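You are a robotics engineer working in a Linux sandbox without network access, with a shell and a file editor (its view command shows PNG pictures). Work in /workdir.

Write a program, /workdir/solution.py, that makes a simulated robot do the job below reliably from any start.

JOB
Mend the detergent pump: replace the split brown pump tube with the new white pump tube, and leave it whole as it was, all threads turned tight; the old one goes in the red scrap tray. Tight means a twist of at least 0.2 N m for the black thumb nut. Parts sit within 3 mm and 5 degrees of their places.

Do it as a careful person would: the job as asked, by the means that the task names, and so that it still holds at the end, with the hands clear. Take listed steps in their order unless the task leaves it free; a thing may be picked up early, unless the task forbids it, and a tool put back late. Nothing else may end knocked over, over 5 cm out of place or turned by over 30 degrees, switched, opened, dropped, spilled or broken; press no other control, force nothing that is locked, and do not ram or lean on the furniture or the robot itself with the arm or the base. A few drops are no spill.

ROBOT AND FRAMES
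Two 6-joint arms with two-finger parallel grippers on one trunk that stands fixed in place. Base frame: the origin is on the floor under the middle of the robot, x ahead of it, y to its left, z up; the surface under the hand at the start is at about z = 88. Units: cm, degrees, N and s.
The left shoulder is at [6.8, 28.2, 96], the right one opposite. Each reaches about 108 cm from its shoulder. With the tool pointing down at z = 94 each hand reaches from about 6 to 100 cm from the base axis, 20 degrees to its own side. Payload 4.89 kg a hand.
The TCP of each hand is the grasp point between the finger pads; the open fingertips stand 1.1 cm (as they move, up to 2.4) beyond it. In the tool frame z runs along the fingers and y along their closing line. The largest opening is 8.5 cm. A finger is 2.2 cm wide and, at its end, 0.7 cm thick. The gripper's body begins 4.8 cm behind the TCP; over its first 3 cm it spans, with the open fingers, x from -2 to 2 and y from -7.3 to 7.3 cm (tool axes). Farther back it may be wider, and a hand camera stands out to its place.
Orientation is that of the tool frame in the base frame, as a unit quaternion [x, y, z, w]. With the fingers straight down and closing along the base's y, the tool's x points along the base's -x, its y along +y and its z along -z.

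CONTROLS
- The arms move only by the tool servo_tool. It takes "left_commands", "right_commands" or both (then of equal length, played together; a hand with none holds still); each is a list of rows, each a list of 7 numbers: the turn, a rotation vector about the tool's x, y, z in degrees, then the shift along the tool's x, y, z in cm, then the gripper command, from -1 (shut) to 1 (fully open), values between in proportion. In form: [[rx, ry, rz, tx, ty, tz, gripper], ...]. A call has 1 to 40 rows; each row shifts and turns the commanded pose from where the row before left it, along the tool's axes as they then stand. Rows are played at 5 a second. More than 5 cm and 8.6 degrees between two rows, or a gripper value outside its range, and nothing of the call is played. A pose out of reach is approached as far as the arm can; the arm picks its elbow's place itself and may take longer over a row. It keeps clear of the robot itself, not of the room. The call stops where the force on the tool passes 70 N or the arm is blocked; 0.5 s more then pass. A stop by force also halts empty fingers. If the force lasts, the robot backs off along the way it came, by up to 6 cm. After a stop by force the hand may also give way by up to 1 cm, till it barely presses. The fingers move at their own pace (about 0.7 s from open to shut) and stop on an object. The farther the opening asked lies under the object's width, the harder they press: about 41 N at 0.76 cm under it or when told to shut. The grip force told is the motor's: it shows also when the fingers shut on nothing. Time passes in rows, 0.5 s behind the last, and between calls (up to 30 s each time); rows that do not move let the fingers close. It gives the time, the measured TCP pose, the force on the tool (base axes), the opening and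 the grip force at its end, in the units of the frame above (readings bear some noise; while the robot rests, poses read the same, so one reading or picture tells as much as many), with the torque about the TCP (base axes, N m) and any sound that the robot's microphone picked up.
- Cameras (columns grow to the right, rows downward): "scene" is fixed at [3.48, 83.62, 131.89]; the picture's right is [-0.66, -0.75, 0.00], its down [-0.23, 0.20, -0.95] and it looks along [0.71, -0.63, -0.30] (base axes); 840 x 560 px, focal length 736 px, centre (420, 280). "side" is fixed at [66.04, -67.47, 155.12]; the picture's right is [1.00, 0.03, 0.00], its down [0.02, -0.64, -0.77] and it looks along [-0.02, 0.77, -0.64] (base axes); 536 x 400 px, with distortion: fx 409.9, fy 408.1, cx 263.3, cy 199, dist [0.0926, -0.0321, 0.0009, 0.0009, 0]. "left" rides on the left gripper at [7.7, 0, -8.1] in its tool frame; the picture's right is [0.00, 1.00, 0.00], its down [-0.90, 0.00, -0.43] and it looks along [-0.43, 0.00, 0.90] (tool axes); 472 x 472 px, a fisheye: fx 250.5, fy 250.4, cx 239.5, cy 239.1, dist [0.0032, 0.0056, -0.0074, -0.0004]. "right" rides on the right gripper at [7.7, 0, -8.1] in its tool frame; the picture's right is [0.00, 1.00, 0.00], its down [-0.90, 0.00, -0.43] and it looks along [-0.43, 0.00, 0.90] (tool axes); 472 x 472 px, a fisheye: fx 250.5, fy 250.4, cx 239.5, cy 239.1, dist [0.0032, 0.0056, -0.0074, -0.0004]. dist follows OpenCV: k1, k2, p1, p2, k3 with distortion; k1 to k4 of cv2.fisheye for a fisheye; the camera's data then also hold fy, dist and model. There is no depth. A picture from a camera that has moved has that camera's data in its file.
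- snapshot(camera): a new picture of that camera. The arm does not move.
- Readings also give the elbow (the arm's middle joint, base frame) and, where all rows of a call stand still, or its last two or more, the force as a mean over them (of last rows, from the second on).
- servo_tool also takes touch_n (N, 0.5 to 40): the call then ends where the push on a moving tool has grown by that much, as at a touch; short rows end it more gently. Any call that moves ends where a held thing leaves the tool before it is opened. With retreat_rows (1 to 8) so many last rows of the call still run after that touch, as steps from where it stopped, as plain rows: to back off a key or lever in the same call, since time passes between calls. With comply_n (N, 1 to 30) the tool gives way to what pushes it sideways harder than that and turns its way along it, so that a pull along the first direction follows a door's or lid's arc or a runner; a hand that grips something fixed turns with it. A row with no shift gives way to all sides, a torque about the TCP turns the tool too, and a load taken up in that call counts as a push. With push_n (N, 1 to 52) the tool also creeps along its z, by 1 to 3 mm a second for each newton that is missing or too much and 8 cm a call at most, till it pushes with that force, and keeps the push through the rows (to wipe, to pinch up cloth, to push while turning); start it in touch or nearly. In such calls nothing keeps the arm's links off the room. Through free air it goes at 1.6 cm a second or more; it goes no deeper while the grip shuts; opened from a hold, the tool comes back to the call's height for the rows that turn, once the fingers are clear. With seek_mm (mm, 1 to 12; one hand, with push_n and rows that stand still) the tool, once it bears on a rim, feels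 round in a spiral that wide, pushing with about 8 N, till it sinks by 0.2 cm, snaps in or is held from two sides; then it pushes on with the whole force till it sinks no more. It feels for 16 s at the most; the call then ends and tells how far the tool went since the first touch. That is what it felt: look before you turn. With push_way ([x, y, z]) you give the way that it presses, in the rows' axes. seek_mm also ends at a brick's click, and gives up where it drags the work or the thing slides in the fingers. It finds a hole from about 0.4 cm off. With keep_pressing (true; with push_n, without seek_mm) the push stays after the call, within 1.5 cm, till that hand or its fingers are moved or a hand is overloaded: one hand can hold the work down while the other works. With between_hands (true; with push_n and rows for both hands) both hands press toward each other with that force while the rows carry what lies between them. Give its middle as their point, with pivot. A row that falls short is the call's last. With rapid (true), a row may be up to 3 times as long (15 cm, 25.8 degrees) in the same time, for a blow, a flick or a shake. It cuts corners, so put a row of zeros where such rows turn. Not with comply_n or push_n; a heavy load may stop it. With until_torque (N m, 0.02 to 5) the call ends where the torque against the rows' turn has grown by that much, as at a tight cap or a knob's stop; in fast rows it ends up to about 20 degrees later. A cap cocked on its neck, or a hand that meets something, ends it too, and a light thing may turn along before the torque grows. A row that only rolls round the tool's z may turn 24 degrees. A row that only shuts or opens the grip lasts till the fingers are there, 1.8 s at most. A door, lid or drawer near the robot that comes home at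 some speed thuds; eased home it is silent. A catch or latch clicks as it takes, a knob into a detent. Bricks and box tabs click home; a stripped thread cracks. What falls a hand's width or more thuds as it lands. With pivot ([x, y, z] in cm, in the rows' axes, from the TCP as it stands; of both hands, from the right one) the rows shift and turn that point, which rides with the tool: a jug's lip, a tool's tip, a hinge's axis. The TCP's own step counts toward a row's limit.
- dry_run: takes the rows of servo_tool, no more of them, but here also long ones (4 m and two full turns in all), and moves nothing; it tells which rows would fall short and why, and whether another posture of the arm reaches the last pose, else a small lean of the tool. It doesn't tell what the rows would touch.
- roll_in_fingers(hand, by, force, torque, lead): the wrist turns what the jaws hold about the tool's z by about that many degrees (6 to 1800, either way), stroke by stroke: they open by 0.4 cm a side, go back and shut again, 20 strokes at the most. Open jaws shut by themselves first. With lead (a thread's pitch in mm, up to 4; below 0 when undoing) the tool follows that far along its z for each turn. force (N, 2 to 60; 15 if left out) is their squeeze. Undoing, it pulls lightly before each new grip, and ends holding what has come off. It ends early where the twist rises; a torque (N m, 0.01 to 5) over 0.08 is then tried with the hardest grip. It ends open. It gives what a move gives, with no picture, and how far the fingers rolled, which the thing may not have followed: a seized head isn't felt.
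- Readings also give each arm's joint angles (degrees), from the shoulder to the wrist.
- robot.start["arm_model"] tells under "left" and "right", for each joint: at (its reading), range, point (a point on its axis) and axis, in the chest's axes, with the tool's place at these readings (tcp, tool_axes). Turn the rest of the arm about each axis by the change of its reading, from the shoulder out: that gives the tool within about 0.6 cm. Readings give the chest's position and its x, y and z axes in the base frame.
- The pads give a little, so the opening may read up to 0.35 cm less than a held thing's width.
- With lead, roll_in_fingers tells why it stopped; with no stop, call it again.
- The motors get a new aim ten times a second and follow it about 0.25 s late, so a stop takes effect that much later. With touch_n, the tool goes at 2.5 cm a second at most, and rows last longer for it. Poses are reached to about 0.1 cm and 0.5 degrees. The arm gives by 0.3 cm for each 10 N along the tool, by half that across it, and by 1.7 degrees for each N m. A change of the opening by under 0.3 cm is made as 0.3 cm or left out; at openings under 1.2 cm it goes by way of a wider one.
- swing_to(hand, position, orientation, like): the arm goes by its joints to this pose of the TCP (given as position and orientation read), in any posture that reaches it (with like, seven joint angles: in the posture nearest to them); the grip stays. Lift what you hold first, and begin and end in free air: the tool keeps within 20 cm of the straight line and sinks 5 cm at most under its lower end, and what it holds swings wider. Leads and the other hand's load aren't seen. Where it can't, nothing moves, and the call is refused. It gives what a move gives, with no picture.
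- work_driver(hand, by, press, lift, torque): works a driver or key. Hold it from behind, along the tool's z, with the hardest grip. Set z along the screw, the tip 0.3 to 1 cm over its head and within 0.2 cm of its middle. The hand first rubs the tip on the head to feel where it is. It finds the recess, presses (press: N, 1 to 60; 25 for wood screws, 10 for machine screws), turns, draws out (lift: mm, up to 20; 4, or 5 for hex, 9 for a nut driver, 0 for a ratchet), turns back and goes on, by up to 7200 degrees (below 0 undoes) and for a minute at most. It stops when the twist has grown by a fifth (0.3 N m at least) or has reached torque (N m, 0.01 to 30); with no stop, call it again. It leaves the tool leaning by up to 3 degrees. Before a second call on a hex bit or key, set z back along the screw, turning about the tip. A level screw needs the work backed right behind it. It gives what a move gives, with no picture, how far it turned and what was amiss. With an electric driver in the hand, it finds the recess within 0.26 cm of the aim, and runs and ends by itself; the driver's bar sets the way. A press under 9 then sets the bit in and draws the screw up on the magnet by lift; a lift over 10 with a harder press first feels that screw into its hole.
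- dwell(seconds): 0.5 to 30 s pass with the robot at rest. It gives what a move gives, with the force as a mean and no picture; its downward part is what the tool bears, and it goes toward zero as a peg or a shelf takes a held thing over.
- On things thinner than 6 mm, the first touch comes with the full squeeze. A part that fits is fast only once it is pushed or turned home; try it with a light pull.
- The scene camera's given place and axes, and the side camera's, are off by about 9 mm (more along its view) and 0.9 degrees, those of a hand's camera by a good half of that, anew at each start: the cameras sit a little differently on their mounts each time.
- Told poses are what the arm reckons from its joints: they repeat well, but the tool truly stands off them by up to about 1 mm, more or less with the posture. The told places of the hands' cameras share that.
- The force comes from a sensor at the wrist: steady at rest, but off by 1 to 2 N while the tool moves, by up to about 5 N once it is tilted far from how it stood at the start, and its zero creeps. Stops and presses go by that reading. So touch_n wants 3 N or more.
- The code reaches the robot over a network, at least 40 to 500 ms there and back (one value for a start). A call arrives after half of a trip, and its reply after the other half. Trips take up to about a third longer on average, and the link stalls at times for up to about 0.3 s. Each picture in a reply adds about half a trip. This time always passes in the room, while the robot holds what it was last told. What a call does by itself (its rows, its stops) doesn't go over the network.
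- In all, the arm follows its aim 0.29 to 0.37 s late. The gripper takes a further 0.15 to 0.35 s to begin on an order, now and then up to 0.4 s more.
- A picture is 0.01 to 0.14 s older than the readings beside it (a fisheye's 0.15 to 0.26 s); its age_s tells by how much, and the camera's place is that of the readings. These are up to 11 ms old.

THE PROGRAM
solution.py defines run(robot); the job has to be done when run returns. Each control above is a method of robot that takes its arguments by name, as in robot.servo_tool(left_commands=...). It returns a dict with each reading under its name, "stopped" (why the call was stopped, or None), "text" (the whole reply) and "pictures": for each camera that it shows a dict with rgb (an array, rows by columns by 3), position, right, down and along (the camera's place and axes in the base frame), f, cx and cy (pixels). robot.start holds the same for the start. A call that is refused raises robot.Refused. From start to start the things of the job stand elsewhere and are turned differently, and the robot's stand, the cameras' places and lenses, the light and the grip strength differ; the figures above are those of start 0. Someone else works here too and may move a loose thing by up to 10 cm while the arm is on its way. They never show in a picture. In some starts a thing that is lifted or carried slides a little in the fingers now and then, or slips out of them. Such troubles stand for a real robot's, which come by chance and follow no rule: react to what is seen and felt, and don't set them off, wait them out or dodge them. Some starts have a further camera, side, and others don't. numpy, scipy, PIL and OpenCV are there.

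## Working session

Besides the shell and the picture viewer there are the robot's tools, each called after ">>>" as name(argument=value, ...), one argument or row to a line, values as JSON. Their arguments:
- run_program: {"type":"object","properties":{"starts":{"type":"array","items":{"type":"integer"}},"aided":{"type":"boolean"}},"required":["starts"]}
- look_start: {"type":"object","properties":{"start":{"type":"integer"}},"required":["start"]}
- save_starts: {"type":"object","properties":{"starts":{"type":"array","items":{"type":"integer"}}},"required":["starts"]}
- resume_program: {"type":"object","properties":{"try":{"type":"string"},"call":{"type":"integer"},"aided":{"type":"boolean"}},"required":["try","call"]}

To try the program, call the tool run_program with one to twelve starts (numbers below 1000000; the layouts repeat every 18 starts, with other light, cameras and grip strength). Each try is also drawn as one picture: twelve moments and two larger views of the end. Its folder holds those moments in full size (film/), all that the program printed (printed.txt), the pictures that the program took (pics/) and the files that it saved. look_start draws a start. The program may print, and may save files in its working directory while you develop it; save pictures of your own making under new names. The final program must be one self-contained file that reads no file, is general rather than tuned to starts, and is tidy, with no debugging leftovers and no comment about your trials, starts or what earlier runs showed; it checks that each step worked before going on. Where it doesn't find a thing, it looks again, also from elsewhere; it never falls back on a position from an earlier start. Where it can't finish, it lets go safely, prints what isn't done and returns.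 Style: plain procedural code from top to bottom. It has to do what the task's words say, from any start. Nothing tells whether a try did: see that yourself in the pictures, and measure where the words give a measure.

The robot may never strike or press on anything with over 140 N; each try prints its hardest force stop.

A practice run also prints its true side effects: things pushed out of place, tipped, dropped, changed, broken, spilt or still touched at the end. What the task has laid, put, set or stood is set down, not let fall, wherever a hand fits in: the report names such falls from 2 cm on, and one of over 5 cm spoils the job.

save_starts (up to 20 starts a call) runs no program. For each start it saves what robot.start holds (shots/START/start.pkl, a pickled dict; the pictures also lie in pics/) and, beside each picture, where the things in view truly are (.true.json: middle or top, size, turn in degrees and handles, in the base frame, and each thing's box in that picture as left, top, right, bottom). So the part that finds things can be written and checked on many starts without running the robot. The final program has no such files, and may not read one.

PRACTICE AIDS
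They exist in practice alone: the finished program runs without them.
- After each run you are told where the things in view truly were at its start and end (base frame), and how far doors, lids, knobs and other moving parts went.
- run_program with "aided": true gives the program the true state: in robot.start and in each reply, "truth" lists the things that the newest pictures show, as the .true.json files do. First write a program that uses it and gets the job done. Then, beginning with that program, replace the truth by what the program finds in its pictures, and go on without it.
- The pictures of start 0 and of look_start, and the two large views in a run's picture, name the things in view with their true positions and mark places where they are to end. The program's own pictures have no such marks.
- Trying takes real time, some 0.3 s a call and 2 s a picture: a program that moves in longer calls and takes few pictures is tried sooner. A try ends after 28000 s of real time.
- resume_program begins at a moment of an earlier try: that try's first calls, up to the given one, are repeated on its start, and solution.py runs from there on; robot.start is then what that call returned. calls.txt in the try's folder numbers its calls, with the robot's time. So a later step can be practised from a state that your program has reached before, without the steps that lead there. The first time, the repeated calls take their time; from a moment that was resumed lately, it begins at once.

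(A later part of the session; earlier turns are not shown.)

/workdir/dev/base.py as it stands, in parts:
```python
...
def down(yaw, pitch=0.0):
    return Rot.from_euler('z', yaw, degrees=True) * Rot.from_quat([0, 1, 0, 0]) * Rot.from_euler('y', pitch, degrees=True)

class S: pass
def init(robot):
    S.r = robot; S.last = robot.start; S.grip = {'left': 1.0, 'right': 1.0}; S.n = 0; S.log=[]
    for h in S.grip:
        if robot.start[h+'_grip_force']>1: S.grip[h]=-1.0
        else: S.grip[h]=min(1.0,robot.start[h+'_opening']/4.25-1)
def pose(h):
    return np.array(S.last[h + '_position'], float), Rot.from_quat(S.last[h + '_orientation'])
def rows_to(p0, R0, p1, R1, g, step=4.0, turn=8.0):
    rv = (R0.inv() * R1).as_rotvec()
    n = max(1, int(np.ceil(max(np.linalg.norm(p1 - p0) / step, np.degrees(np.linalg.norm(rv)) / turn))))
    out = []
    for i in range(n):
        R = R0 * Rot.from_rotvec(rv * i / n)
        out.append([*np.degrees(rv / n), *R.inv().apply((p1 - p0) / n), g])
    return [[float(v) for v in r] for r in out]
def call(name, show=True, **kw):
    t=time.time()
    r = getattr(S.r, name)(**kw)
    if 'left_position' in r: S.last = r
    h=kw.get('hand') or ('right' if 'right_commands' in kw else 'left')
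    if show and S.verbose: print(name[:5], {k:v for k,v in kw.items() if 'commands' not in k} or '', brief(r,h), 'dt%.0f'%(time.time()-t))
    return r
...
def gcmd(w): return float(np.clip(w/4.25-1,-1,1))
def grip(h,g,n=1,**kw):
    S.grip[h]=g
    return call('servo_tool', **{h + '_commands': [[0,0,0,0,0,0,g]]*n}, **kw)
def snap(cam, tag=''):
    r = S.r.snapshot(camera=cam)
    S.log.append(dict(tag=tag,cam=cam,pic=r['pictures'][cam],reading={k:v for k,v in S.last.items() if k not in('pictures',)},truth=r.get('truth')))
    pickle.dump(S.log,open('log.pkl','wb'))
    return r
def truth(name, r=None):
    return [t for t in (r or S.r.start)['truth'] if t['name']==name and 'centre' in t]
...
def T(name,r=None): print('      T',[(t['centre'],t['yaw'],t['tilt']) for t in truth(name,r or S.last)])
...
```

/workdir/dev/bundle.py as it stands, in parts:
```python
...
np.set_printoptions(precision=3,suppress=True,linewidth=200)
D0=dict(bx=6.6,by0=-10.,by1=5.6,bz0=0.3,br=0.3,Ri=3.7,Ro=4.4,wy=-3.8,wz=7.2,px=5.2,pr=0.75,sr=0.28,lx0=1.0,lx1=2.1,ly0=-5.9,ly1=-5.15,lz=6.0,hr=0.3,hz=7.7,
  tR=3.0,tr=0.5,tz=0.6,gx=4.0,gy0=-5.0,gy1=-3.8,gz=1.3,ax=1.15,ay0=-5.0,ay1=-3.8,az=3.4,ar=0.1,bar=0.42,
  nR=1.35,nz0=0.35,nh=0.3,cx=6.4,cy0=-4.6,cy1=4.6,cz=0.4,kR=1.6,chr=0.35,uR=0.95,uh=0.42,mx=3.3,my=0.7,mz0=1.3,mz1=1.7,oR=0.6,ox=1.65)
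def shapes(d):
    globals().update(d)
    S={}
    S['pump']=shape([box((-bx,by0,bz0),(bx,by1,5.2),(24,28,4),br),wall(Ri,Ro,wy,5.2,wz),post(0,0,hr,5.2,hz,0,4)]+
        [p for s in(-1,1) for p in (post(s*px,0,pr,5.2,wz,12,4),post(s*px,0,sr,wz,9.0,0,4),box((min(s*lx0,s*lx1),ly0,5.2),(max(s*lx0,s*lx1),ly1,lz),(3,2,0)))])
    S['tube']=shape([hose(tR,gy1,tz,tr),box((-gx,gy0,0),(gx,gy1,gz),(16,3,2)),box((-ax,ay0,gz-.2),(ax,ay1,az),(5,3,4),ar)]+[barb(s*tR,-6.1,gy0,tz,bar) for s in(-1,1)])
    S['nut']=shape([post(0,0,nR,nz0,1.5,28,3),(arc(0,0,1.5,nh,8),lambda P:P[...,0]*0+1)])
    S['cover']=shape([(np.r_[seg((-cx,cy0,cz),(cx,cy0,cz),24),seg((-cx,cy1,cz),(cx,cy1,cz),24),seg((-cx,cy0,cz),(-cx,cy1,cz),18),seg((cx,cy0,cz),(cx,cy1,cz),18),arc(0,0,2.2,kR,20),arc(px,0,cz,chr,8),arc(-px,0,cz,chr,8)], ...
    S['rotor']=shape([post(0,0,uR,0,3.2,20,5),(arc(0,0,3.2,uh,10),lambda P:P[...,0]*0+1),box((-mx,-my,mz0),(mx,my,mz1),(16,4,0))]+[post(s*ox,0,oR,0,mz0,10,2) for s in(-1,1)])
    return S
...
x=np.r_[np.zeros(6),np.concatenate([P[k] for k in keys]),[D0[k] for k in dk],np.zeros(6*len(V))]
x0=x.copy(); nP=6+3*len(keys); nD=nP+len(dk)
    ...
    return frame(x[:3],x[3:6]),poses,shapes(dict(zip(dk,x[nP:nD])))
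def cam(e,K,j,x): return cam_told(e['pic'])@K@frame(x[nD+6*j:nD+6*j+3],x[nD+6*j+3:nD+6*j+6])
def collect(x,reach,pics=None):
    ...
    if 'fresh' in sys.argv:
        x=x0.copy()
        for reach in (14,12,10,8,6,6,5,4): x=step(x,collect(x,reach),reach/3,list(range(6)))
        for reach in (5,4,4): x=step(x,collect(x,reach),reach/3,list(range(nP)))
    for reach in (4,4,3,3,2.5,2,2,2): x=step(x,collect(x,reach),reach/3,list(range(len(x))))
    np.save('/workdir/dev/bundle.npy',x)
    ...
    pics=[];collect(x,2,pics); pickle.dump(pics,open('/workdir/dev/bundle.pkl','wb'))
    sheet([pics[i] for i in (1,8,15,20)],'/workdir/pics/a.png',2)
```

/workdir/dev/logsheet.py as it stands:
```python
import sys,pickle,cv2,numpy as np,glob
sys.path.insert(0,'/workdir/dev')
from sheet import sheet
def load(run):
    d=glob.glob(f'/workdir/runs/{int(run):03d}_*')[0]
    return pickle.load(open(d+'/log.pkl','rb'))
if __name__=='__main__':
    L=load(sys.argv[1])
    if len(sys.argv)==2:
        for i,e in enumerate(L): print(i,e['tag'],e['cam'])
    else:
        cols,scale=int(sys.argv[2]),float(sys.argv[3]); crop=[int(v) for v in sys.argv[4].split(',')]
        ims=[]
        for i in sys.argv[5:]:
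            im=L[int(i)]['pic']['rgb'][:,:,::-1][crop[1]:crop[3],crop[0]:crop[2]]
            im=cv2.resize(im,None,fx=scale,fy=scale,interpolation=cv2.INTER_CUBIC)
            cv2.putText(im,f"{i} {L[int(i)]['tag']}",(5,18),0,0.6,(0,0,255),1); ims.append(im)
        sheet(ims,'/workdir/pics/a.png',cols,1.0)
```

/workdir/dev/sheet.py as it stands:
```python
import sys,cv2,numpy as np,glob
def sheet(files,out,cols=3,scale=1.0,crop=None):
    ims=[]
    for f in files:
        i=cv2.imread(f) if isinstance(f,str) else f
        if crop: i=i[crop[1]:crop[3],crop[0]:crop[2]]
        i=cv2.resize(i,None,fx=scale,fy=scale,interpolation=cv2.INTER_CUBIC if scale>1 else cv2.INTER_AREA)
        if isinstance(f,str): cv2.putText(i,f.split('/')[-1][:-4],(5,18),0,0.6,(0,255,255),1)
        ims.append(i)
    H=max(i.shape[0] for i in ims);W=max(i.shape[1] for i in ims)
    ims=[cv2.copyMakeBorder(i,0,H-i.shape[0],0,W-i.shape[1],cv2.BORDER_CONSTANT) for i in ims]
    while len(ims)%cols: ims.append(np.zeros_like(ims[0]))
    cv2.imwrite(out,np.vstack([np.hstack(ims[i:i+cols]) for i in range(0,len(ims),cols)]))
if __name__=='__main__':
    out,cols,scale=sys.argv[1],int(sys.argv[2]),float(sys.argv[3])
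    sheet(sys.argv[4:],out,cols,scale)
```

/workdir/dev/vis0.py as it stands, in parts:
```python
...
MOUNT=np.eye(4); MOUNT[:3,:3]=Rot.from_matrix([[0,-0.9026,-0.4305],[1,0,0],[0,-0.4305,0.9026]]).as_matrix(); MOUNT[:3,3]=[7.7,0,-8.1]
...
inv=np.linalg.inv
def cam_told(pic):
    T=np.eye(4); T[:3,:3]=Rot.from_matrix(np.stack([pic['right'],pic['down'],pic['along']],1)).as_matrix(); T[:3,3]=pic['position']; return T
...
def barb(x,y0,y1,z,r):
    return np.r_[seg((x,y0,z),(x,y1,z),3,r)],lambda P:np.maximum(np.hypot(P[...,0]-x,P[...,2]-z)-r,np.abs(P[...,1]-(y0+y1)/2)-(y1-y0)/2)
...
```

View /workdir/pics/a.png

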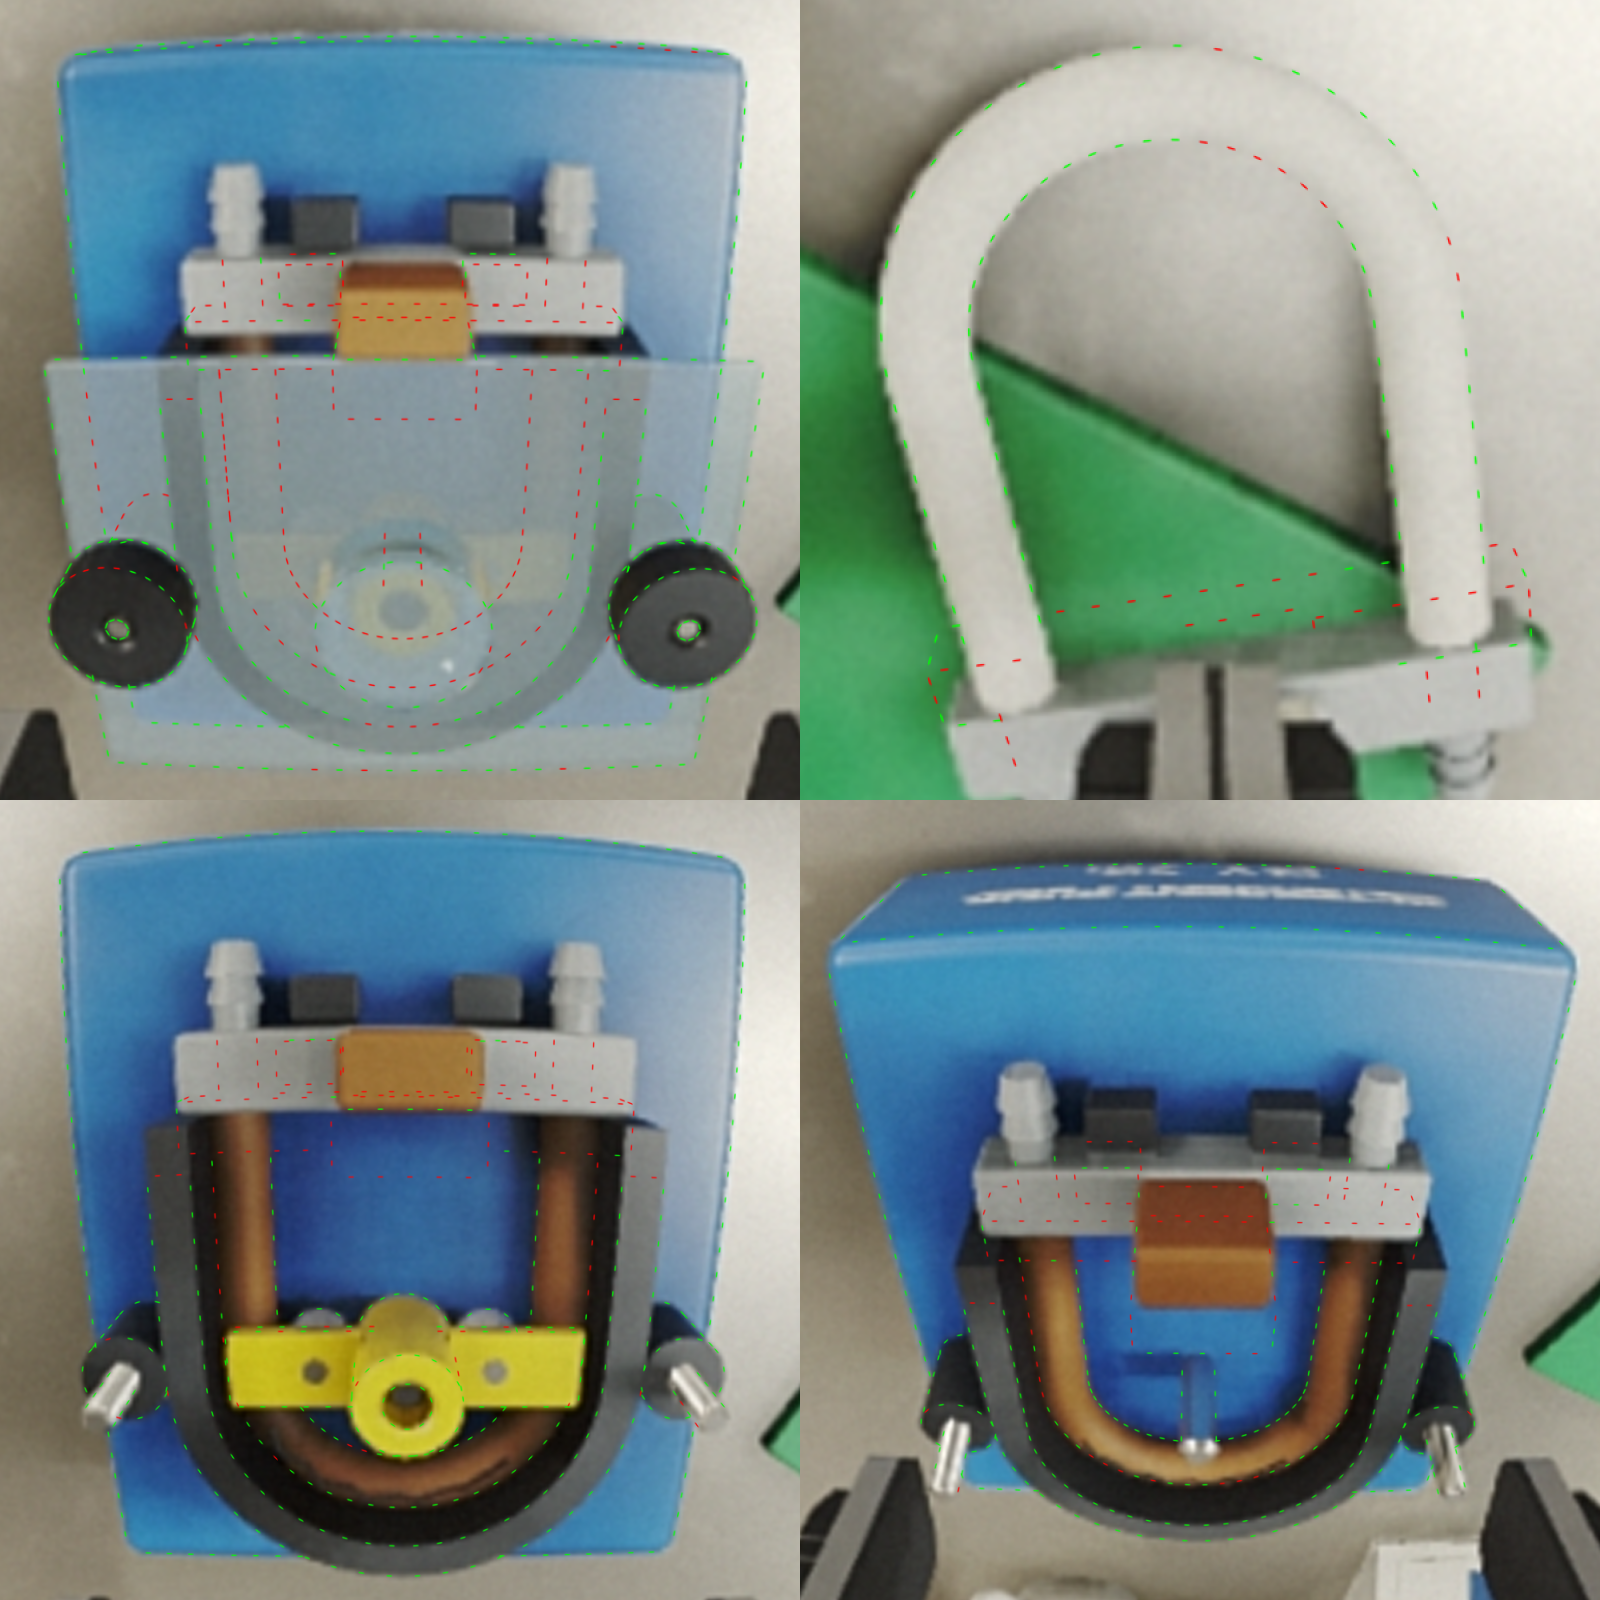

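```bash
cd /workdir; python3 - <<'E'
s=open('dev/bundle.py').read()
s=s.replace("wy=-3.8","wy=-4.6").replace("ly0=-5.9,ly1=-5.15","ly0=-7.1,ly1=-6.3").replace("gy0=-5.0,gy1=-3.8","gy0=-6.1,gy1=-4.9").replace("ay0=-5.0,ay1=-3.8","ay0=-6.1,ay1=-4.9").replace("barb(s*tR,-6.1,","barb(s*tR,-7.5,")
s=s.replace("def cam(e,K,j,x): return cam_told(e['pic'])@K","def told(e):\n    C=cam_told(e['pic'])\n    if 'tool' in sys.argv:\n        T=C@inv(MOUNT); T[:3,3]=e['reading']['left_position']; C=T@MOUNT\n    return C\ndef cam(e,K,j,x): return told(e)@K")
s=s.replace("x=x0.copy()\n        for reach in (14,12,10,8,6,6,5,4)","x=x0.copy(); x[:6]=[-.36,-.53,-.45,0,-.36,-.58]\n        for reach in (6,5,4)").replace("(4,4,3,3,2.5,2,2,2)","(4,4,3,3,2.5,2,2,2,2,2,2,2,2,2)").replace("(1,8,15,20)","(1,7,15,20)")
open('dev/bundle.py','w').write(s)
E
python3 dev/bundle.py fresh | tail -4;  python3 dev/bundle.py fresh tool | tail -4
```

```text
rms 0.34311216222976304 in 0.9195846680658345 [-0.34  -0.541 -0.505  0.073 -0.401 -0.575]
{'pumpA': [70.19, 15.74, -88.94], 'pumpB': [70.15, 15.77, -88.92], 'tubeA': [70.18, 15.74, -88.95], 'tubeB': [70.16, 15.77, -88.95], 'tubeC': [70.16, 15.77, -88.99], 'new': [63.23, 39.45, 100.6], 'nutA': [70.1, 20.94, 0.0], 'nutB': [70.29, 10.54, -0.0], 'coverA': [70.02, 15.74, -89.05], 'coverB': [70.04, 15.77, -88.94], 'coverT': [49.66, 7.84, -89.31], 'rotorB': [70.16, 15.77, -88.98], 'rotorT': [47.83, 36.93, -89.85], 'nutC': [51.95, 28.0, 0.0], 'nutD': [51.95, 21.93, -0.0]}
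{'bx': 6.57, 'by0': -9.96, 'by1': 5.56, 'bz0': 0.23, 'br': 0.49, 'Ri': 3.65, 'Ro': 4.4, 'wy': -4.58, 'wz': 7.2, 'px': 5.2, 'pr': 0.83, 'sr': 0.29, 'lx0': 0.82, 'lx1': 2.0, 'ly0': -7.07, 'ly1': -6.16, 'lz': 6.0, 'hr': 0.38, 'hz': 7.7, 'tR': 3.0, 'tr': 0.54, 'tz': 0.56, 'gx': 3.98, 'gy0': -6.13, 'gy1': -4.72, 'gz': 1.23, 'ax': 1.09, 'ay0': -6.08, 'ay1': -4.92, 'az': 3.44, 'ar': 0.15, 'bar': 0.45, 'nR': 1.31, 'nz0': 0.43, 'nh': 0.21, 'cx': 6.43, 'cy0': -4.47, 'cy1': 4.77, 'cz': 0.33, 'kR': 1.54, 'chr': 0.23, 'uR': 0.94, 'uh': 0.41, 'mx': 3.3, 'my': 0.75, 'mz0': 1.34, 'mz1': 1.59, 'oR': 0.64, 'ox': 1.68}
[0.019 0.014 0.02  0.039 0.045 0.024]
rms 0.3485520075746785 in 0.9145586798393226 [-0.337 -0.5   -0.59   0.087 -0.391 -0.573]
{'pumpA': [70.26, 15.81, -88.94], 'pumpB': [70.21, 15.82, -88.92], 'tubeA': [70.25, 15.8, -88.94], 'tubeB': [70.22, 15.82, -88.94], 'tubeC': [70.22, 15.82, -89.0], 'new': [63.28, 39.5, 100.56], 'nutA': [70.17, 21.0, 0.0], 'nutB': [70.36, 10.6, -0.0], 'coverA': [70.09, 15.8, -89.01], 'coverB': [70.08, 15.82, -89.02], 'coverT': [49.72, 7.9, -89.31], 'rotorB': [70.23, 15.83, -88.88], 'rotorT': [47.86, 36.96, -89.64], 'nutC': [51.99, 28.04, 0.0], 'nutD': [51.99, 21.97, -0.0]}
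{'bx': 6.58, 'by0': -9.97, 'by1': 5.57, 'bz0': 0.23, 'br': 0.5, 'Ri': 3.65, 'Ro': 4.41, 'wy': -4.59, 'wz': 7.2, 'px': 5.21, 'pr': 0.83, 'sr': 0.29, 'lx0': 0.83, 'lx1': 2.0, 'ly0': -7.08, 'ly1': -6.16, 'lz': 5.99, 'hr': 0.38, 'hz': 7.7, 'tR': 3.01, 'tr': 0.54, 'tz': 0.56, 'gx': 3.98, 'gy0': -6.13, 'gy1': -4.72, 'gz': 1.23, 'ax': 1.09, 'ay0': -6.08, 'ay1': -4.92, 'az': 3.44, 'ar': 0.15, 'bar': 0.45, 'nR': 1.31, 'nz0': 0.43, 'nh': 0.21, 'cx': 6.42, 'cy0': -4.46, 'cy1': 4.76, 'cz': 0.33, 'kR': 1.54, 'chr': 0.22, 'uR': 0.94, 'uh': 0.41, 'mx': 3.3, 'my': 0.77, 'mz0': 1.57, 'mz1': 1.57, 'oR': 0.69, 'ox': 1.64}
[0.014 0.017 0.018 0.043 0.038 0.026]
```

View /workdir/pics/a.png

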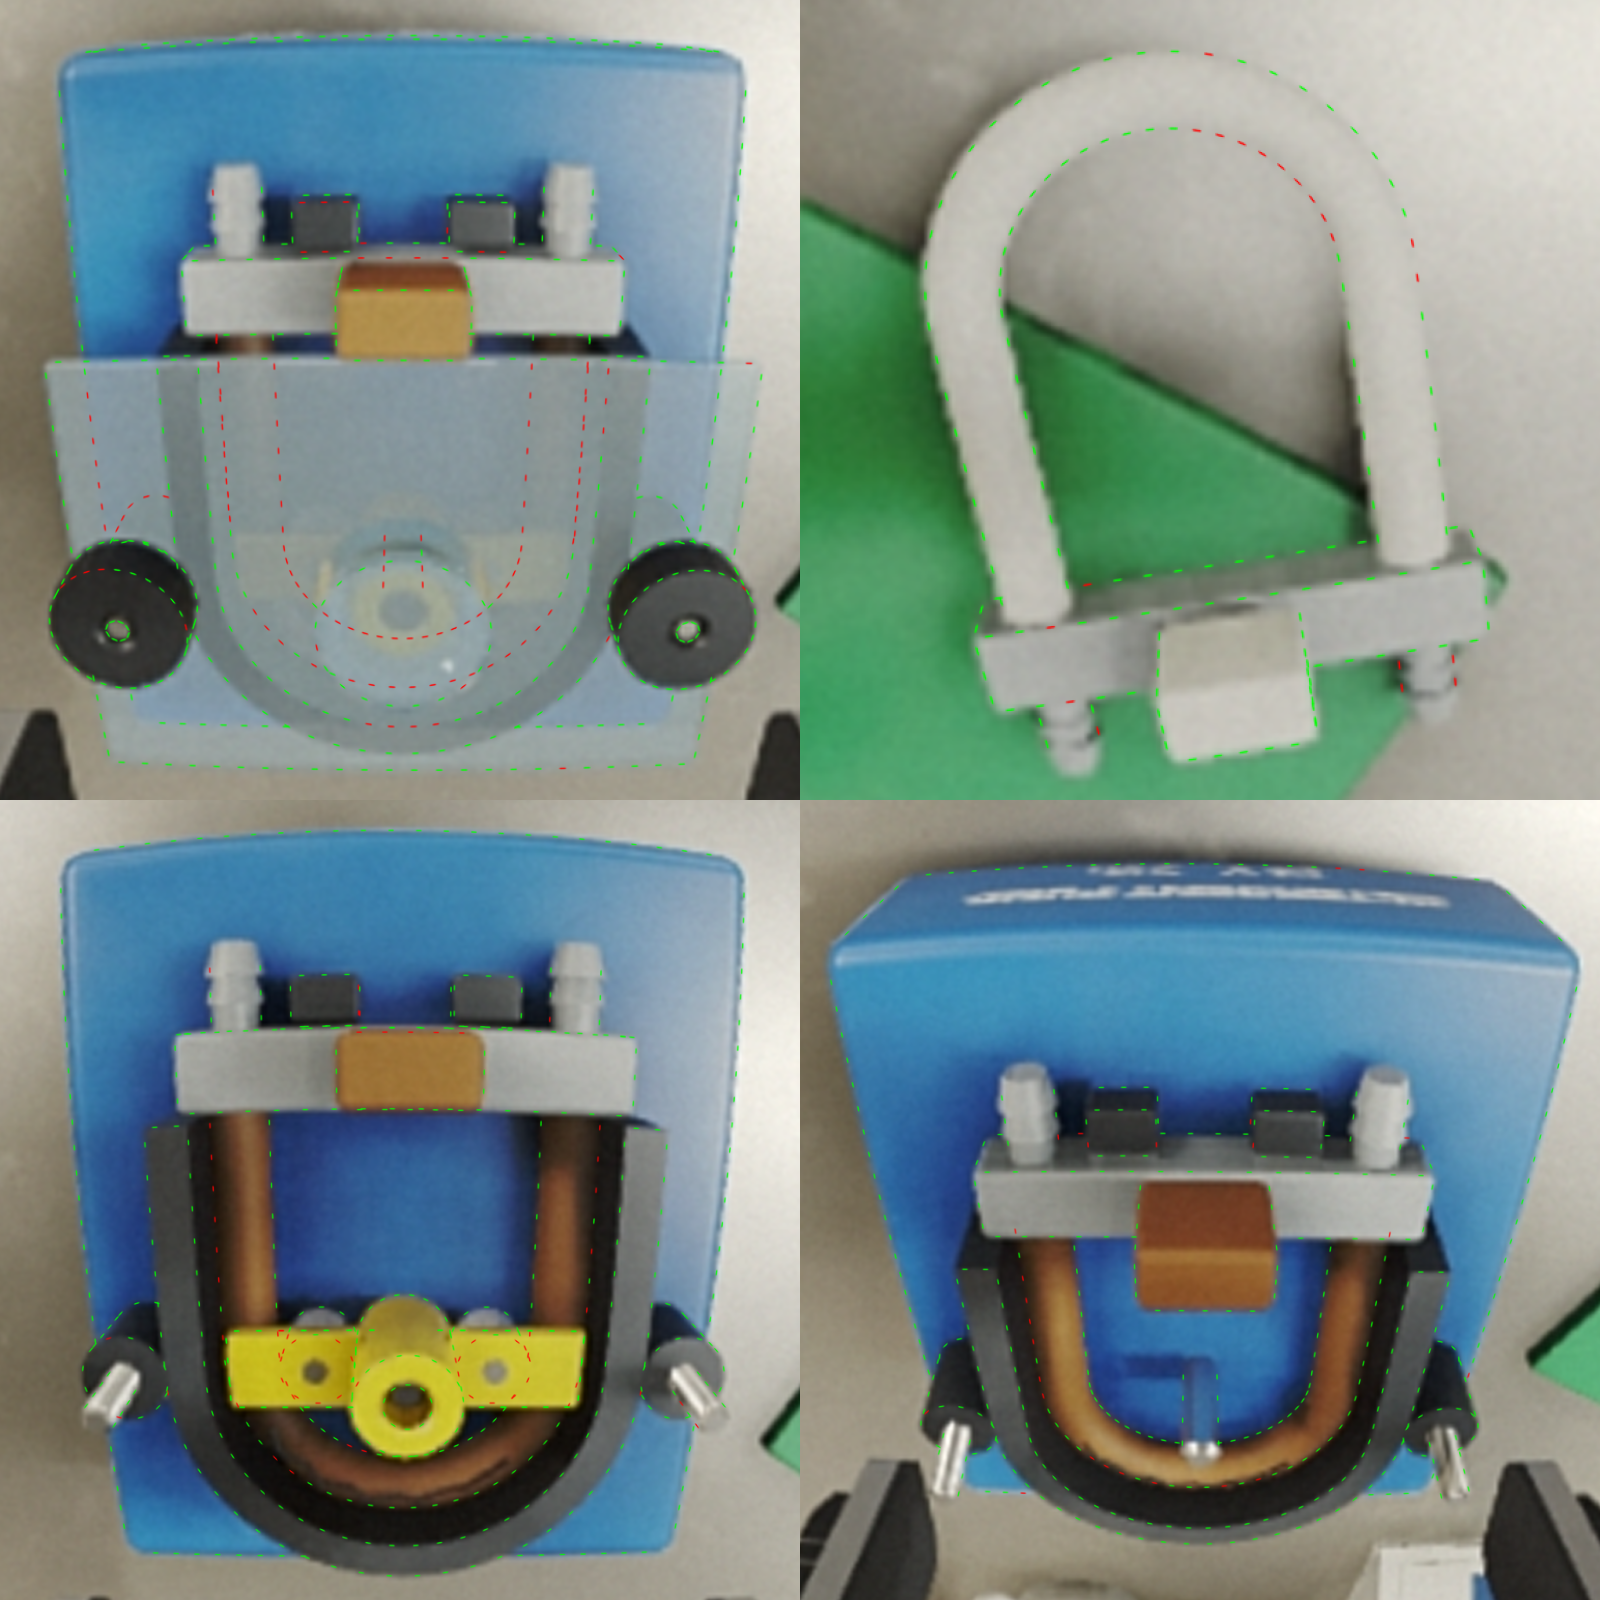

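```bash
cd /workdir; cat > dev/e6.py <<'E'
def run(robot):
    init(robot); S.verbose=False
    h='left'
    cp,cR=pose(h)
    def mv(p,R=None,step=4,rest=0,tag=''):
        nonlocal cp,cR
        R=R or cR; p=np.array(p,float)
        rows=rows_to(cp,cR,p,R,1.0,step)+[[0,0,0,0,0,0,1.0]]*rest
        r=call('servo_tool',left_commands=rows); cp,cR=p,R
        mp,mR=pose(h)
        print(tag,p.round(2),'err',(mp-cp).round(2),np.degrees((mR*cR.inv()).as_rotvec()).round(2),r['left_joint angles'],r['stopped'] or '')
    for c in ([60,15],[84.8,4.6]):
        c=np.array([*c,100.5])
        mv(c+[-12,0,4],down(20)); mv(c,tag='arrive'); mv(c,rest=3,tag='rest')
        for d in ([.03,0,0],[.06,0,0],[.1,0,0],[.2,0,0],[.15,0,0],[.1,0,0],[0,0,0],[0,.05,0],[0,.1,0],[0,.05,0],[0,0,0]): mv(c+d)
        mv(c+[0,0,-.5],step=.1); mv(c+[0,0,-.7],step=.1); mv(c); mv(c,down(20,.3));mv(c,down(20,.6));mv(c,down(20,.3)); mv(c,down(20)); mv(c,down(21));mv(c,down(20))
        mv(c+[-5,5,0]);mv(c,tag='back'); mv(c+[-5,-5,0]);mv(c,tag='back');mv(c,down(-100));mv(c,down(20));mv(c,down(120));mv(c,down(20))
    mv([84.8,4.6,102]);mv([84.8,4.6,100.5]); print(S.last['text'])
E
cat dev/base.py dev/e6.py > solution.py
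```

```text
(no output)
```

>>> run_program(
  starts=[1],
)

```text
start 1: the program ran to its end; ended at 95 s after 64 calls; force stops 0; side effects: none; picture: runs/008_start1/film.png
truly, at the start (base frame, cm): detergent pump middle [80.9, 8.7, 92.5], turned -69.0 degrees; new white pump tube middle [85.7, 32.2, 90.5], turned 101.0 degrees; pump rotor middle [83.0, 9.5, 94.8], turned -69.0 degrees; clear pump cover middle [83.0, 9.5, 96.3], turned -69.0 degrees; black thumb nut middle [81.1, 14.3, 96.3], turned -69.0 degrees; black thumb nut middle [84.8, 4.6, 96.3], turned -69.0 degrees; split brown pump tube middle [81.7, 9.0, 94.9], turned -69.0 degrees; red scrap tray top [75.7, -26.8, 88.4], turned -116.0 degrees; red scrap tray middle [75.7, -26.8, 89.4], turned -116.0 degrees; spoon drawer middle [59.6, -10.0, 73.7], slid to 0.0 (shut 0.0, open 36.8)
truly, at the end (base frame, cm): detergent pump middle [80.9, 8.7, 92.5], turned -69.0 degrees; new white pump tube middle [85.7, 32.2, 90.5], turned 101.0 degrees; pump rotor middle [83.0, 9.5, 94.8], turned -69.0 degrees; clear pump cover middle [83.0, 9.5, 96.3], turned -69.0 degrees; black thumb nut middle [81.1, 14.3, 96.3], turned -69.0 degrees; black thumb nut middle [84.8, 4.6, 96.3], turned -69.0 degrees; split brown pump tube middle [81.7, 9.0, 94.9], turned -69.0 degrees; red scrap tray top [75.7, -26.8, 88.4], turned -116.0 degrees; coffee cup middle [101.8, 10.2, 91.3], turned -148.0 degrees; soup bowl middle [107.5, -4.5, 90.7], turned 64.0 degrees; cutlery pot middle [112.5, 11.0, 94.5], turned -90.0 degrees; spares board middle [80.9, 34.1, 88.4], turned -58.0 degrees; red scrap tray middle [75.7, -26.8, 89.4], turned -116.0 degrees; small shallow steel pan middle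 [106.0, -25.0, 91.2], turned -90.0 degrees; spoon drawer middle [59.6, -10.0, 73.7], slid to 0.0 (shut 0.0, open 36.8)
truly, parts that move: spoon drawer slides from 0 (shut) to 368 (open) mm: 0 at the start, 0 to 0 on the way, 0 at the end; fork drawer slides from 0 (shut) to 368 (open) mm: 0 at the start, 0 to 0 on the way, 0 at the end
.6, 74.9, 90.0, 36.6] 
 [ 84.8   4.6 100.5] err [-0.02  0.06 -0.06] [ 0.1  -0.28  0.04] [16.5, 64.4, 0.0, 10.5, 74.8, 90.0, 36.6] 
 [ 84.8   4.6 100.5] err [ 0.    0.08 -0.08] [-0.1  -0.15  0.04] [16.4, 65.1, 0.0, 8.9, 73.8, 89.6, 36.4] 
 [ 84.8   4.6 100.5] err [-0.01  0.07 -0.06] [-0.2   0.13  0.04] [16.4, 65.1, 0.0, 8.9, 73.8, 89.6, 36.4] 
 [ 84.8   4.6 100.5] err [-0.02  0.06 -0.04] [0.   0.   0.04] [16.5, 64.4, 0.0, 10.5, 74.8, 90.0, 36.6] 
 [ 84.8   4.6 100.5] err [-0.02  0.06 -0.05] [ 0.    0.   -0.02] [16.5, 64.3, 0.0, 10.5, 74.8, 90.0, 37.6] 
 [ 84.8   4.6 100.5] err [-0.02  0.05 -0.04] [0.   0.   0.04] [16.5, 64.3, 0.0, 10.5, 74.8, 90.0, 36.6] 
 [ 79.8   9.6 100.5] err [-0.02  0.05 -0.13] [-0.11 -0.02  0.04] [14.1, 45.4, 0.0, 46.4, 91.9, 90.0, 34.1] 
back [ 84.8   4.6 100.5] err [-0.09 -0.01 -0.03] [ 0.02 -0.11  0.04] [16.6, 64.0, 0.0, 11.1, 75.2, 90.1, 36.6] 
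 [ 79.8  -0.4 100.5] err [ 0.03  0.08 -0.1 ] [ 0.13 -0.09  0.15] [20.8, 55.7, 0.0, 27.4, 83.1, 90.1, 40.9] 
back [ 84.8   4.6 100.5] err [ 0.   -0.02 -0.06] [-0.11 -0.02  0.04] [16.6, 64.5, 0.0, 10.2, 74.8, 89.9, 36.6] 
 [ 84.8   4.6 100.5] err [-0.02  0.01 -0.02] [-0.22  0.26  0.18] [16.5, 65.0, 0.0, 9.1, 73.9, 89.8, -83.4] 
 [ 84.8   4.6 100.5] err [-0.01 -0.01 -0.04] [0.21 0.15 0.04] [16.6, 65.4, 0.0, 8.3, 73.5, 90.1, 36.6] 
 [ 84.8   4.6 100.5] err [-0.02  0.02 -0.07] [ 0.11  0.2  -0.26] [16.6, 65.3, 0.0, 8.5, 73.6, 90.1, 136.4] 
 [ 84.8   4.6 100.5] err [-0.03  0.   -0.02] [ 0.04 -0.23  0.15] [16.6, 63.9, 0.0, 11.4, 75.5, 90.1, 36.8] 
 [ 84.8   4.6 102. ] err [-0.09  0.06 -0.13] [-0.05 -0.36  0.28] [16.6, 67.2, 0.0, 2.6, 70.1, 90.1, 36.9] 
 [ 84.8   4.6 100.5] err [-0.04  0.   -0.01] [ 0.11  0.02 -0.08] [16.6, 64.7, 0.0, 9.8, 74.4, 90.1, 36.5] 
clock: 94.5
left_position: [84.76, 4.6, 100.49]
left_orientation: [-0.173, 0.985, 0.001, 0.0]
left_force: [0.1, -0.7, -0.2]
left_wrist_torque: [0.1, 0.02, 0.01]
left_opening: 8.52
left_grip_force: 0.1
left_joint angles: [16.6, 64.7, 0.0, 9.8, 74.4, 90.1, 36.5]
left_elbow: [42.58, 30.39, 114.21]
right_position: [52.62, -19.34, 115.46]
right_orientation: [0.0, 1.0, 0.0, 0.0]
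right_force: [0.0, 0.4, 0.1]
right_wrist_torque: [-0.06, 0.03, -0.01]
right_opening: 8.52
right_grip_force: 0.0
right_joint angles: [10.9, 1.2, 0.0, 87.1, 88.3, 90.0, 10.9]
right_elbow: [6.71, -41.11, 138.51]
left joints allow a turn about the tool's z of: [210.0, -130.0]
chest position: [0.01, 0.01, 96.0]
chest axes: [[1.0, 0.0, -0.0001], [0.0, 1.0, 0.0], [0.0001, 0.0, 1.0]]
```

```bash
cd /workdir; head -52 $(ls -d runs/* | tail -1)/printed.txt | sed 's/  */ /g; s/, 0.0,/,/' | cut -c1-150
```

```text
 [ 48. 15. 104.5] err [ 0.11 -0.01 0.01] [0.09 0.13 0.04] [17.1, 0.4, 104.1, 104.4, 90.0, 37.2] 
arrive [ 60. 15. 100.5] err [-0.01 0. -0.02] [0.11 0.02 0.04] [13.7, 15.9, 92.2, 108.0, 90.0, 33.8] 
rest [ 60. 15. 100.5] err [-0.02 0. -0.02] [0.11 0.02 0.04] [13.7, 15.8, 92.3, 108.0, 90.0, 33.8] 
 [ 60.03 15. 100.5 ] err [-0.05 0.01 -0.02] [0.11 0.02 0.04] [13.7, 15.8, 92.3, 108.0, 90.0, 33.8] 
 [ 60.06 15. 100.5 ] err [-0.08 0. -0.02] [0.11 0.02 0.04] [13.7, 15.8, 92.3, 108.0, 90.0, 33.8] 
 [ 60.1 15. 100.5] err [ 0.02 0.01 -0.03] [0.09 0.13 0.04] [13.7, 16.0, 92.0, 108.0, 90.0, 33.8] 
 [ 60.2 15. 100.5] err [-0.09 0.01 -0.01] [0.11 0.02 0.04] [13.7, 16.0, 92.0, 108.0, 90.0, 33.8] 
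 [ 60.15 15. 100.5 ] err [-0.04 0.01 -0.02] [0.11 0.02 0.04] [13.7, 16.0, 92.0, 108.0, 90.0, 33.8] 
 [ 60.1 15. 100.5] err [ 0.01 0.01 -0.02] [0.11 0.02 0.04] [13.7, 16.0, 92.0, 108.0, 90.0, 33.8] 
 [ 60. 15. 100.5] err [-0.02 0.01 0. ] [0. 0. 0.04] [13.7, 15.8, 92.3, 108.0, 90.0, 33.8] 
 [ 60. 15.05 100.5 ] err [-0.02 -0.04 -0.01] [0.11 0.02 0.04] [13.7, 15.8, 92.3, 108.0, 90.0, 33.8] 
 [ 60. 15.1 100.5] err [-0.03 0.05 0. ] [0. 0. 0.04] [13.6, 15.8, 92.4, 108.1, 90.0, 33.7] 
 [ 60. 15.05 100.5 ] err [-0.03 0. -0.03] [0.11 0.02 0.04] [13.7, 15.8, 92.3, 108.0, 90.0, 33.8] 
 [ 60. 15. 100.5] err [-0.03 0.07 -0.02] [0.11 0.02 0.04] [13.7, 15.8, 92.3, 108.0, 90.0, 33.8] 
 [ 60. 15. 100.] err [ 0. 0.04 -0.03] [0.11 0.02 0.04] [13.7, 16.1, 92.8, 108.7, 90.0, 33.8] 
 [60. 15. 99.8] err [-0.03 0.06 0.02] [0.11 0.02 0.04] [13.7, 16.1, 92.9, 109.0, 90.0, 33.8] 
 [ 60. 15. 100.5] err [-0.03 0.06 0. ] [0. 0. 0.04] [13.7, 15.8, 92.3, 108.1, 90.0, 33.8] 
 [ 60. 15. 100.5] err [-0.03 0.06 -0.02] [ 0.22 -0.26 0.04] [13.7, 15.8, 92.3, 108.1, 90.0, 33.8] 
 [ 60. 15. 100.5] err [-0.02 0.06 -0.02] [ 0.01 -0.13 0.15] [13.5, 15.9, 92.1, 107.7, 89.6, 33.6] 
 [ 60. 15. 100.5] err [-0.02 0.06 -0.01] [-0.09 0.15 0.15] [13.5, 15.9, 92.1, 107.7, 89.6, 33.6] 
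 [ 60. 15. 100.5] err [-0.03 0.06 -0.01] [0.11 0.02 0.15] [13.7, 15.8, 92.3, 108.1, 90.0, 33.8] 
 [ 60. 15. 100.5] err [-0.03 0.05 -0.01] [0.11 0.02 0.09] [13.7, 15.8, 92.3, 108.1, 90.0, 34.8] 
 [ 60. 15. 100.5] err [-0.03 0.06 -0.01] [0. 0. 0.04] [13.7, 15.8, 92.3, 108.1, 90.0, 33.8] 
 [ 55. 20. 100.5] err [-0.04 -0.02 -0.01] [-0.11 -0.02 0.04] [9.7, 6.9, 103.2, 110.2, 89.9, 29.8] 
back [ 60. 15. 100.5] err [ 0. 0. -0.07] [0.09 0.13 0.15] [13.8, 16.0, 92.2, 107.9, 90.1, 33.9] 
 [ 55. 10. 100.5] err [-0.07 0.04 0.01] [ 0.13 -0.09 0.15] [20.0, 13.3, 95.5, 108.8, 90.1, 40.1] 
back [ 60. 15. 100.5] err [ 0. 0.03 -0.04] [-0.04 0.23 0.04] [13.7, 15.9, 92.3, 108.0, 89.9, 33.7] 
 [ 60. 15. 100.5] err [-0.01 0.04 0.02] [-0.07 0.09 -0.14] [13.7, 15.8, 92.2, 108.0, 89.9, -86.5] 
 [ 60. 15. 100.5] err [-0.02 0.05 -0.02] [0. 0. 0.15] [13.7, 15.8, 92.3, 108.1, 90.0, 33.8] 
 [ 60. 15. 100.5] err [-0.01 0.05 0.01] [-0.04 0.16 -0. ] [13.7, 15.9, 92.1, 107.9, 89.9, 133.7] 
 [ 60. 15. 100.5] err [-0.02 0.05 0.03] [ 0. 0. -0.08] [13.7, 15.8, 92.3, 108.1, 90.0, 33.6] 
 [ 72.8 4.6 104.5] err [-0.08 0.04 -0.09] [0.21 0.15 0.04] [19.2, 37.9, 53.4, 91.2, 90.1, 39.2] 
arrive [ 84.8 4.6 100.5] err [-0.06 0.01 -0.07] [0. 0. 0.04] [16.6, 64.2, 10.8, 75.0, 90.0, 36.6] 
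rest [ 84.8 4.6 100.5] err [-0.07 0.01 -0.04] [0. 0. 0.04] [16.6, 64.1, 10.9, 75.0, 90.0, 36.6] 
 [ 84.83 4.6 100.5 ] err [-0.02 0.02 -0.04] [0. 0. 0.04] [16.5, 65.0, 9.2, 74.1, 90.0, 36.6] 
 [ 84.86 4.6 100.5 ] err [-0.06 0. -0.02] [0. 0. 0.04] [16.6, 64.9, 9.4, 74.2, 90.0, 36.6] 
 [ 84.9 4.6 100.5] err [-0.02 0.05 -0.03] [0. 0. 0.04] [16.5, 65.2, 8.8, 74.0, 90.0, 36.5] 
 [ 85. 4.6 100.5] err [-0.04 -0.02 0. ] [0. 0. 0.04] [16.5, 66.0, 7.2, 73.2, 90.0, 36.6] 
 [ 84.95 4.6 100.5 ] err [ 0. -0.01 -0.02] [0. 0. 0.04] [16.5, 66.0, 7.1, 73.1, 90.0, 36.6] 
 [ 84.9 4.6 100.5] err [-0.02 0.08 -0.05] [0. 0. 0.04] [16.5, 65.1, 8.9, 74.0, 90.0, 36.5] 
 [ 84.8 4.6 100.5] err [-0.01 -0.01 -0.02] [0. 0. 0.04] [16.6, 64.8, 9.6, 74.4, 90.0, 36.6] 
 [ 84.8 4.65 100.5 ] err [-0.06 0.01 -0.02] [0. 0. 0.04] [16.5, 64.1, 10.9, 75.0, 90.0, 36.6] 
 [ 84.8 4.7 100.5] err [ 0.01 0.03 -0.03] [0. 0. 0.04] [16.5, 64.4, 10.4, 74.7, 90.0, 36.5] 
 [ 84.8 4.65 100.5 ] err [-0.04 0. -0.01] [0. 0. 0.04] [16.5, 64.1, 10.8, 75.0, 90.0, 36.6] 
 [ 84.8 4.6 100.5] err [-0.03 0.08 -0.04] [0. 0. 0.04] [16.5, 64.2, 10.8, 75.0, 90.0, 36.5] 
 [ 84.8 4.6 100. ] err [-0.03 0.06 -0.05] [0. 0. 0.04] [16.5, 63.5, 12.9, 76.4, 90.0, 36.6] 
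 [84.8 4.6 99.8] err [-0.04 0.06 -0.03] [0. 0. 0.04] [16.5, 63.3, 13.6, 76.9, 90.0, 36.6] 
 [ 84.8 4.6 100.5] err [ 0. 0.06 -0.06] [0. 0. 0.04] [16.5, 64.3, 10.6, 74.9, 90.0, 36.6] 
 [ 84.8 4.6 100.5] err [-0.02 0.06 -0.06] [ 0.1 -0.28 0.04] [16.5, 64.4, 10.5, 74.8, 90.0, 36.6] 
 [ 84.8 4.6 100.5] err [ 0. 0.08 -0.08] [-0.1 -0.15 0.04] [16.4, 65.1, 8.9, 73.8, 89.6, 36.4] 
 [ 84.8 4.6 100.5] err [-0.01 0.07 -0.06] [-0.2 0.13 0.04] [16.4, 65.1, 8.9, 73.8, 89.6, 36.4] 
 [ 84.8 4.6 100.5] err [-0.02 0.06 -0.04] [0. 0. 0.04] [16.5, 64.4, 10.5, 74.8, 90.0, 36.6] 
```

```bash
cd /workdir; tail -1 runs/006_start0/calls.txt; cat > dev/base2.py <<'E'
S.cmd={}
def sync(h='left'): S.cmd[h]=pose(h)
def go(h, p, R=None, g=None, step=4.0, show=True, **kw):
    if h not in S.cmd: sync(h)
    p0, R0 = S.cmd[h]; p=np.array(p,float)
    if R is None: R = R0
    if g is not None: S.grip[h] = g
    rows = rows_to(p0, R0, p, R, S.grip[h], step)
    for i in range(0, len(rows), 40):
        r = call('servo_tool', show=show, **{h + '_commands': rows[i:i + 40]}, **kw)
    S.cmd[h]=(p,R)
    if r['stopped']:
        d=(p-p0)/np.linalg.norm(p-p0); S.cmd[h]=(p0+d*((pose(h)[0]-p0)@d),R)
    return r
def rel(d,h='left',**kw):
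    if h not in S.cmd: sync(h)
    return go(h,S.cmd[h][0]+np.array(d,float),**kw)
def trials(name,c,ztop,zseat,offs,yaw=1):
    for d in offs:
        go('left',[c[0]+d[0],c[1]+d[1],ztop+1],down(yaw),show=False); r=go('left',[c[0]+d[0],c[1]+d[1],ztop],down(yaw),show=False); e=pose('left')[0][:2]-c
        r=go('left',[c[0]+d[0],c[1]+d[1],zseat-0.3],step=0.15,touch_n=5,show=False)
        p=pose('left')[0]
        print(name,'offset',e.round(2),'-> above seat %.2f'%(p[2]-zseat),'xy',(p[:2]-c).round(2),'F',r['left_force'],[(t['centre'],t['yaw'],t['tilt']) for t in truth(name,r)][-1:],truth('detergent pump',r)[0]['centre'])
        go('left',[c[0]+d[0],c[1]+d[1],ztop],step=0.5,show=False)
E
cat > dev/e7.py <<'E'
def run(robot):
    init(robot)
    c=np.array([70.27,15.84]); a=np.radians(-89); ey=np.array([-np.sin(a),np.cos(a)])
    t=c-5.48*ey
    go('left',[*t,101],down(1),g=gcmd(3.8)); go('left',[*t,97.1],step=0.5,touch_n=5); snap('left','tube pre')
    grip('left',-1); rel([0,0,0.5],step=0.1); rel([0,0,0.5],step=0.1); rel([0,0,2.5],step=.5); snap('left','old held 0'); T('split brown pump tube')
    trials('split brown pump tube',t,99.6,97.1,[(0,0),(.1,0),(-.1,0),(0,.1),(.2,0),(-.2,0),(0,.2),(0,-.3),(0,0)])
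    go('left',[*t,103]); go('left',[58,-5,103],down(0)); snap('left','old held 0'); go('left',[58,-5,92.6]); go('left',[58,-5,91],step=.1,touch_n=3)
    grip('left',gcmd(3.8)); rel([0,0,6]); snap('left','old on table'); rel([0,0,4]); T('split brown pump tube')
    go('left',[*(c+[2,0]),101],down(1),g=1); snap('left','empty')
    a=np.radians(100.6); n=np.array([63.32,39.52])-5.48*np.array([-np.sin(a),np.cos(a)])
    go('left',[*n,101],down(10.6),g=gcmd(3.8)); go('left',[*n,92.7],step=1,touch_n=5); snap('left','new pre')
    grip('left',-1); rel([0,0,3]); snap('left','new held 180'); rel([0,0,7]); 
    go('left',[*t,102],down(-90)); go('left',[*t,102],down(-179)); go('left',[*t,99.6]);snap('left','new held 180'); T('new white pump tube')
    trials('new white pump tube',t,99.6,97.1,[(0,0)],-179)
    go('left',[*t,96.7],step=0.15,touch_n=5); grip('left',gcmd(3.8)); go('left',[*t,102]); snap('left','new in'); T('new white pump tube')
    go('left',[*t,102],down(-90)); go('left',[*(c+[2,0]),102],down(1)); snap('left','new in')
E
cat dev/base.py dev/base2.py dev/e7.py > solution.py
```

```text
168 433.8 s snapshot
```

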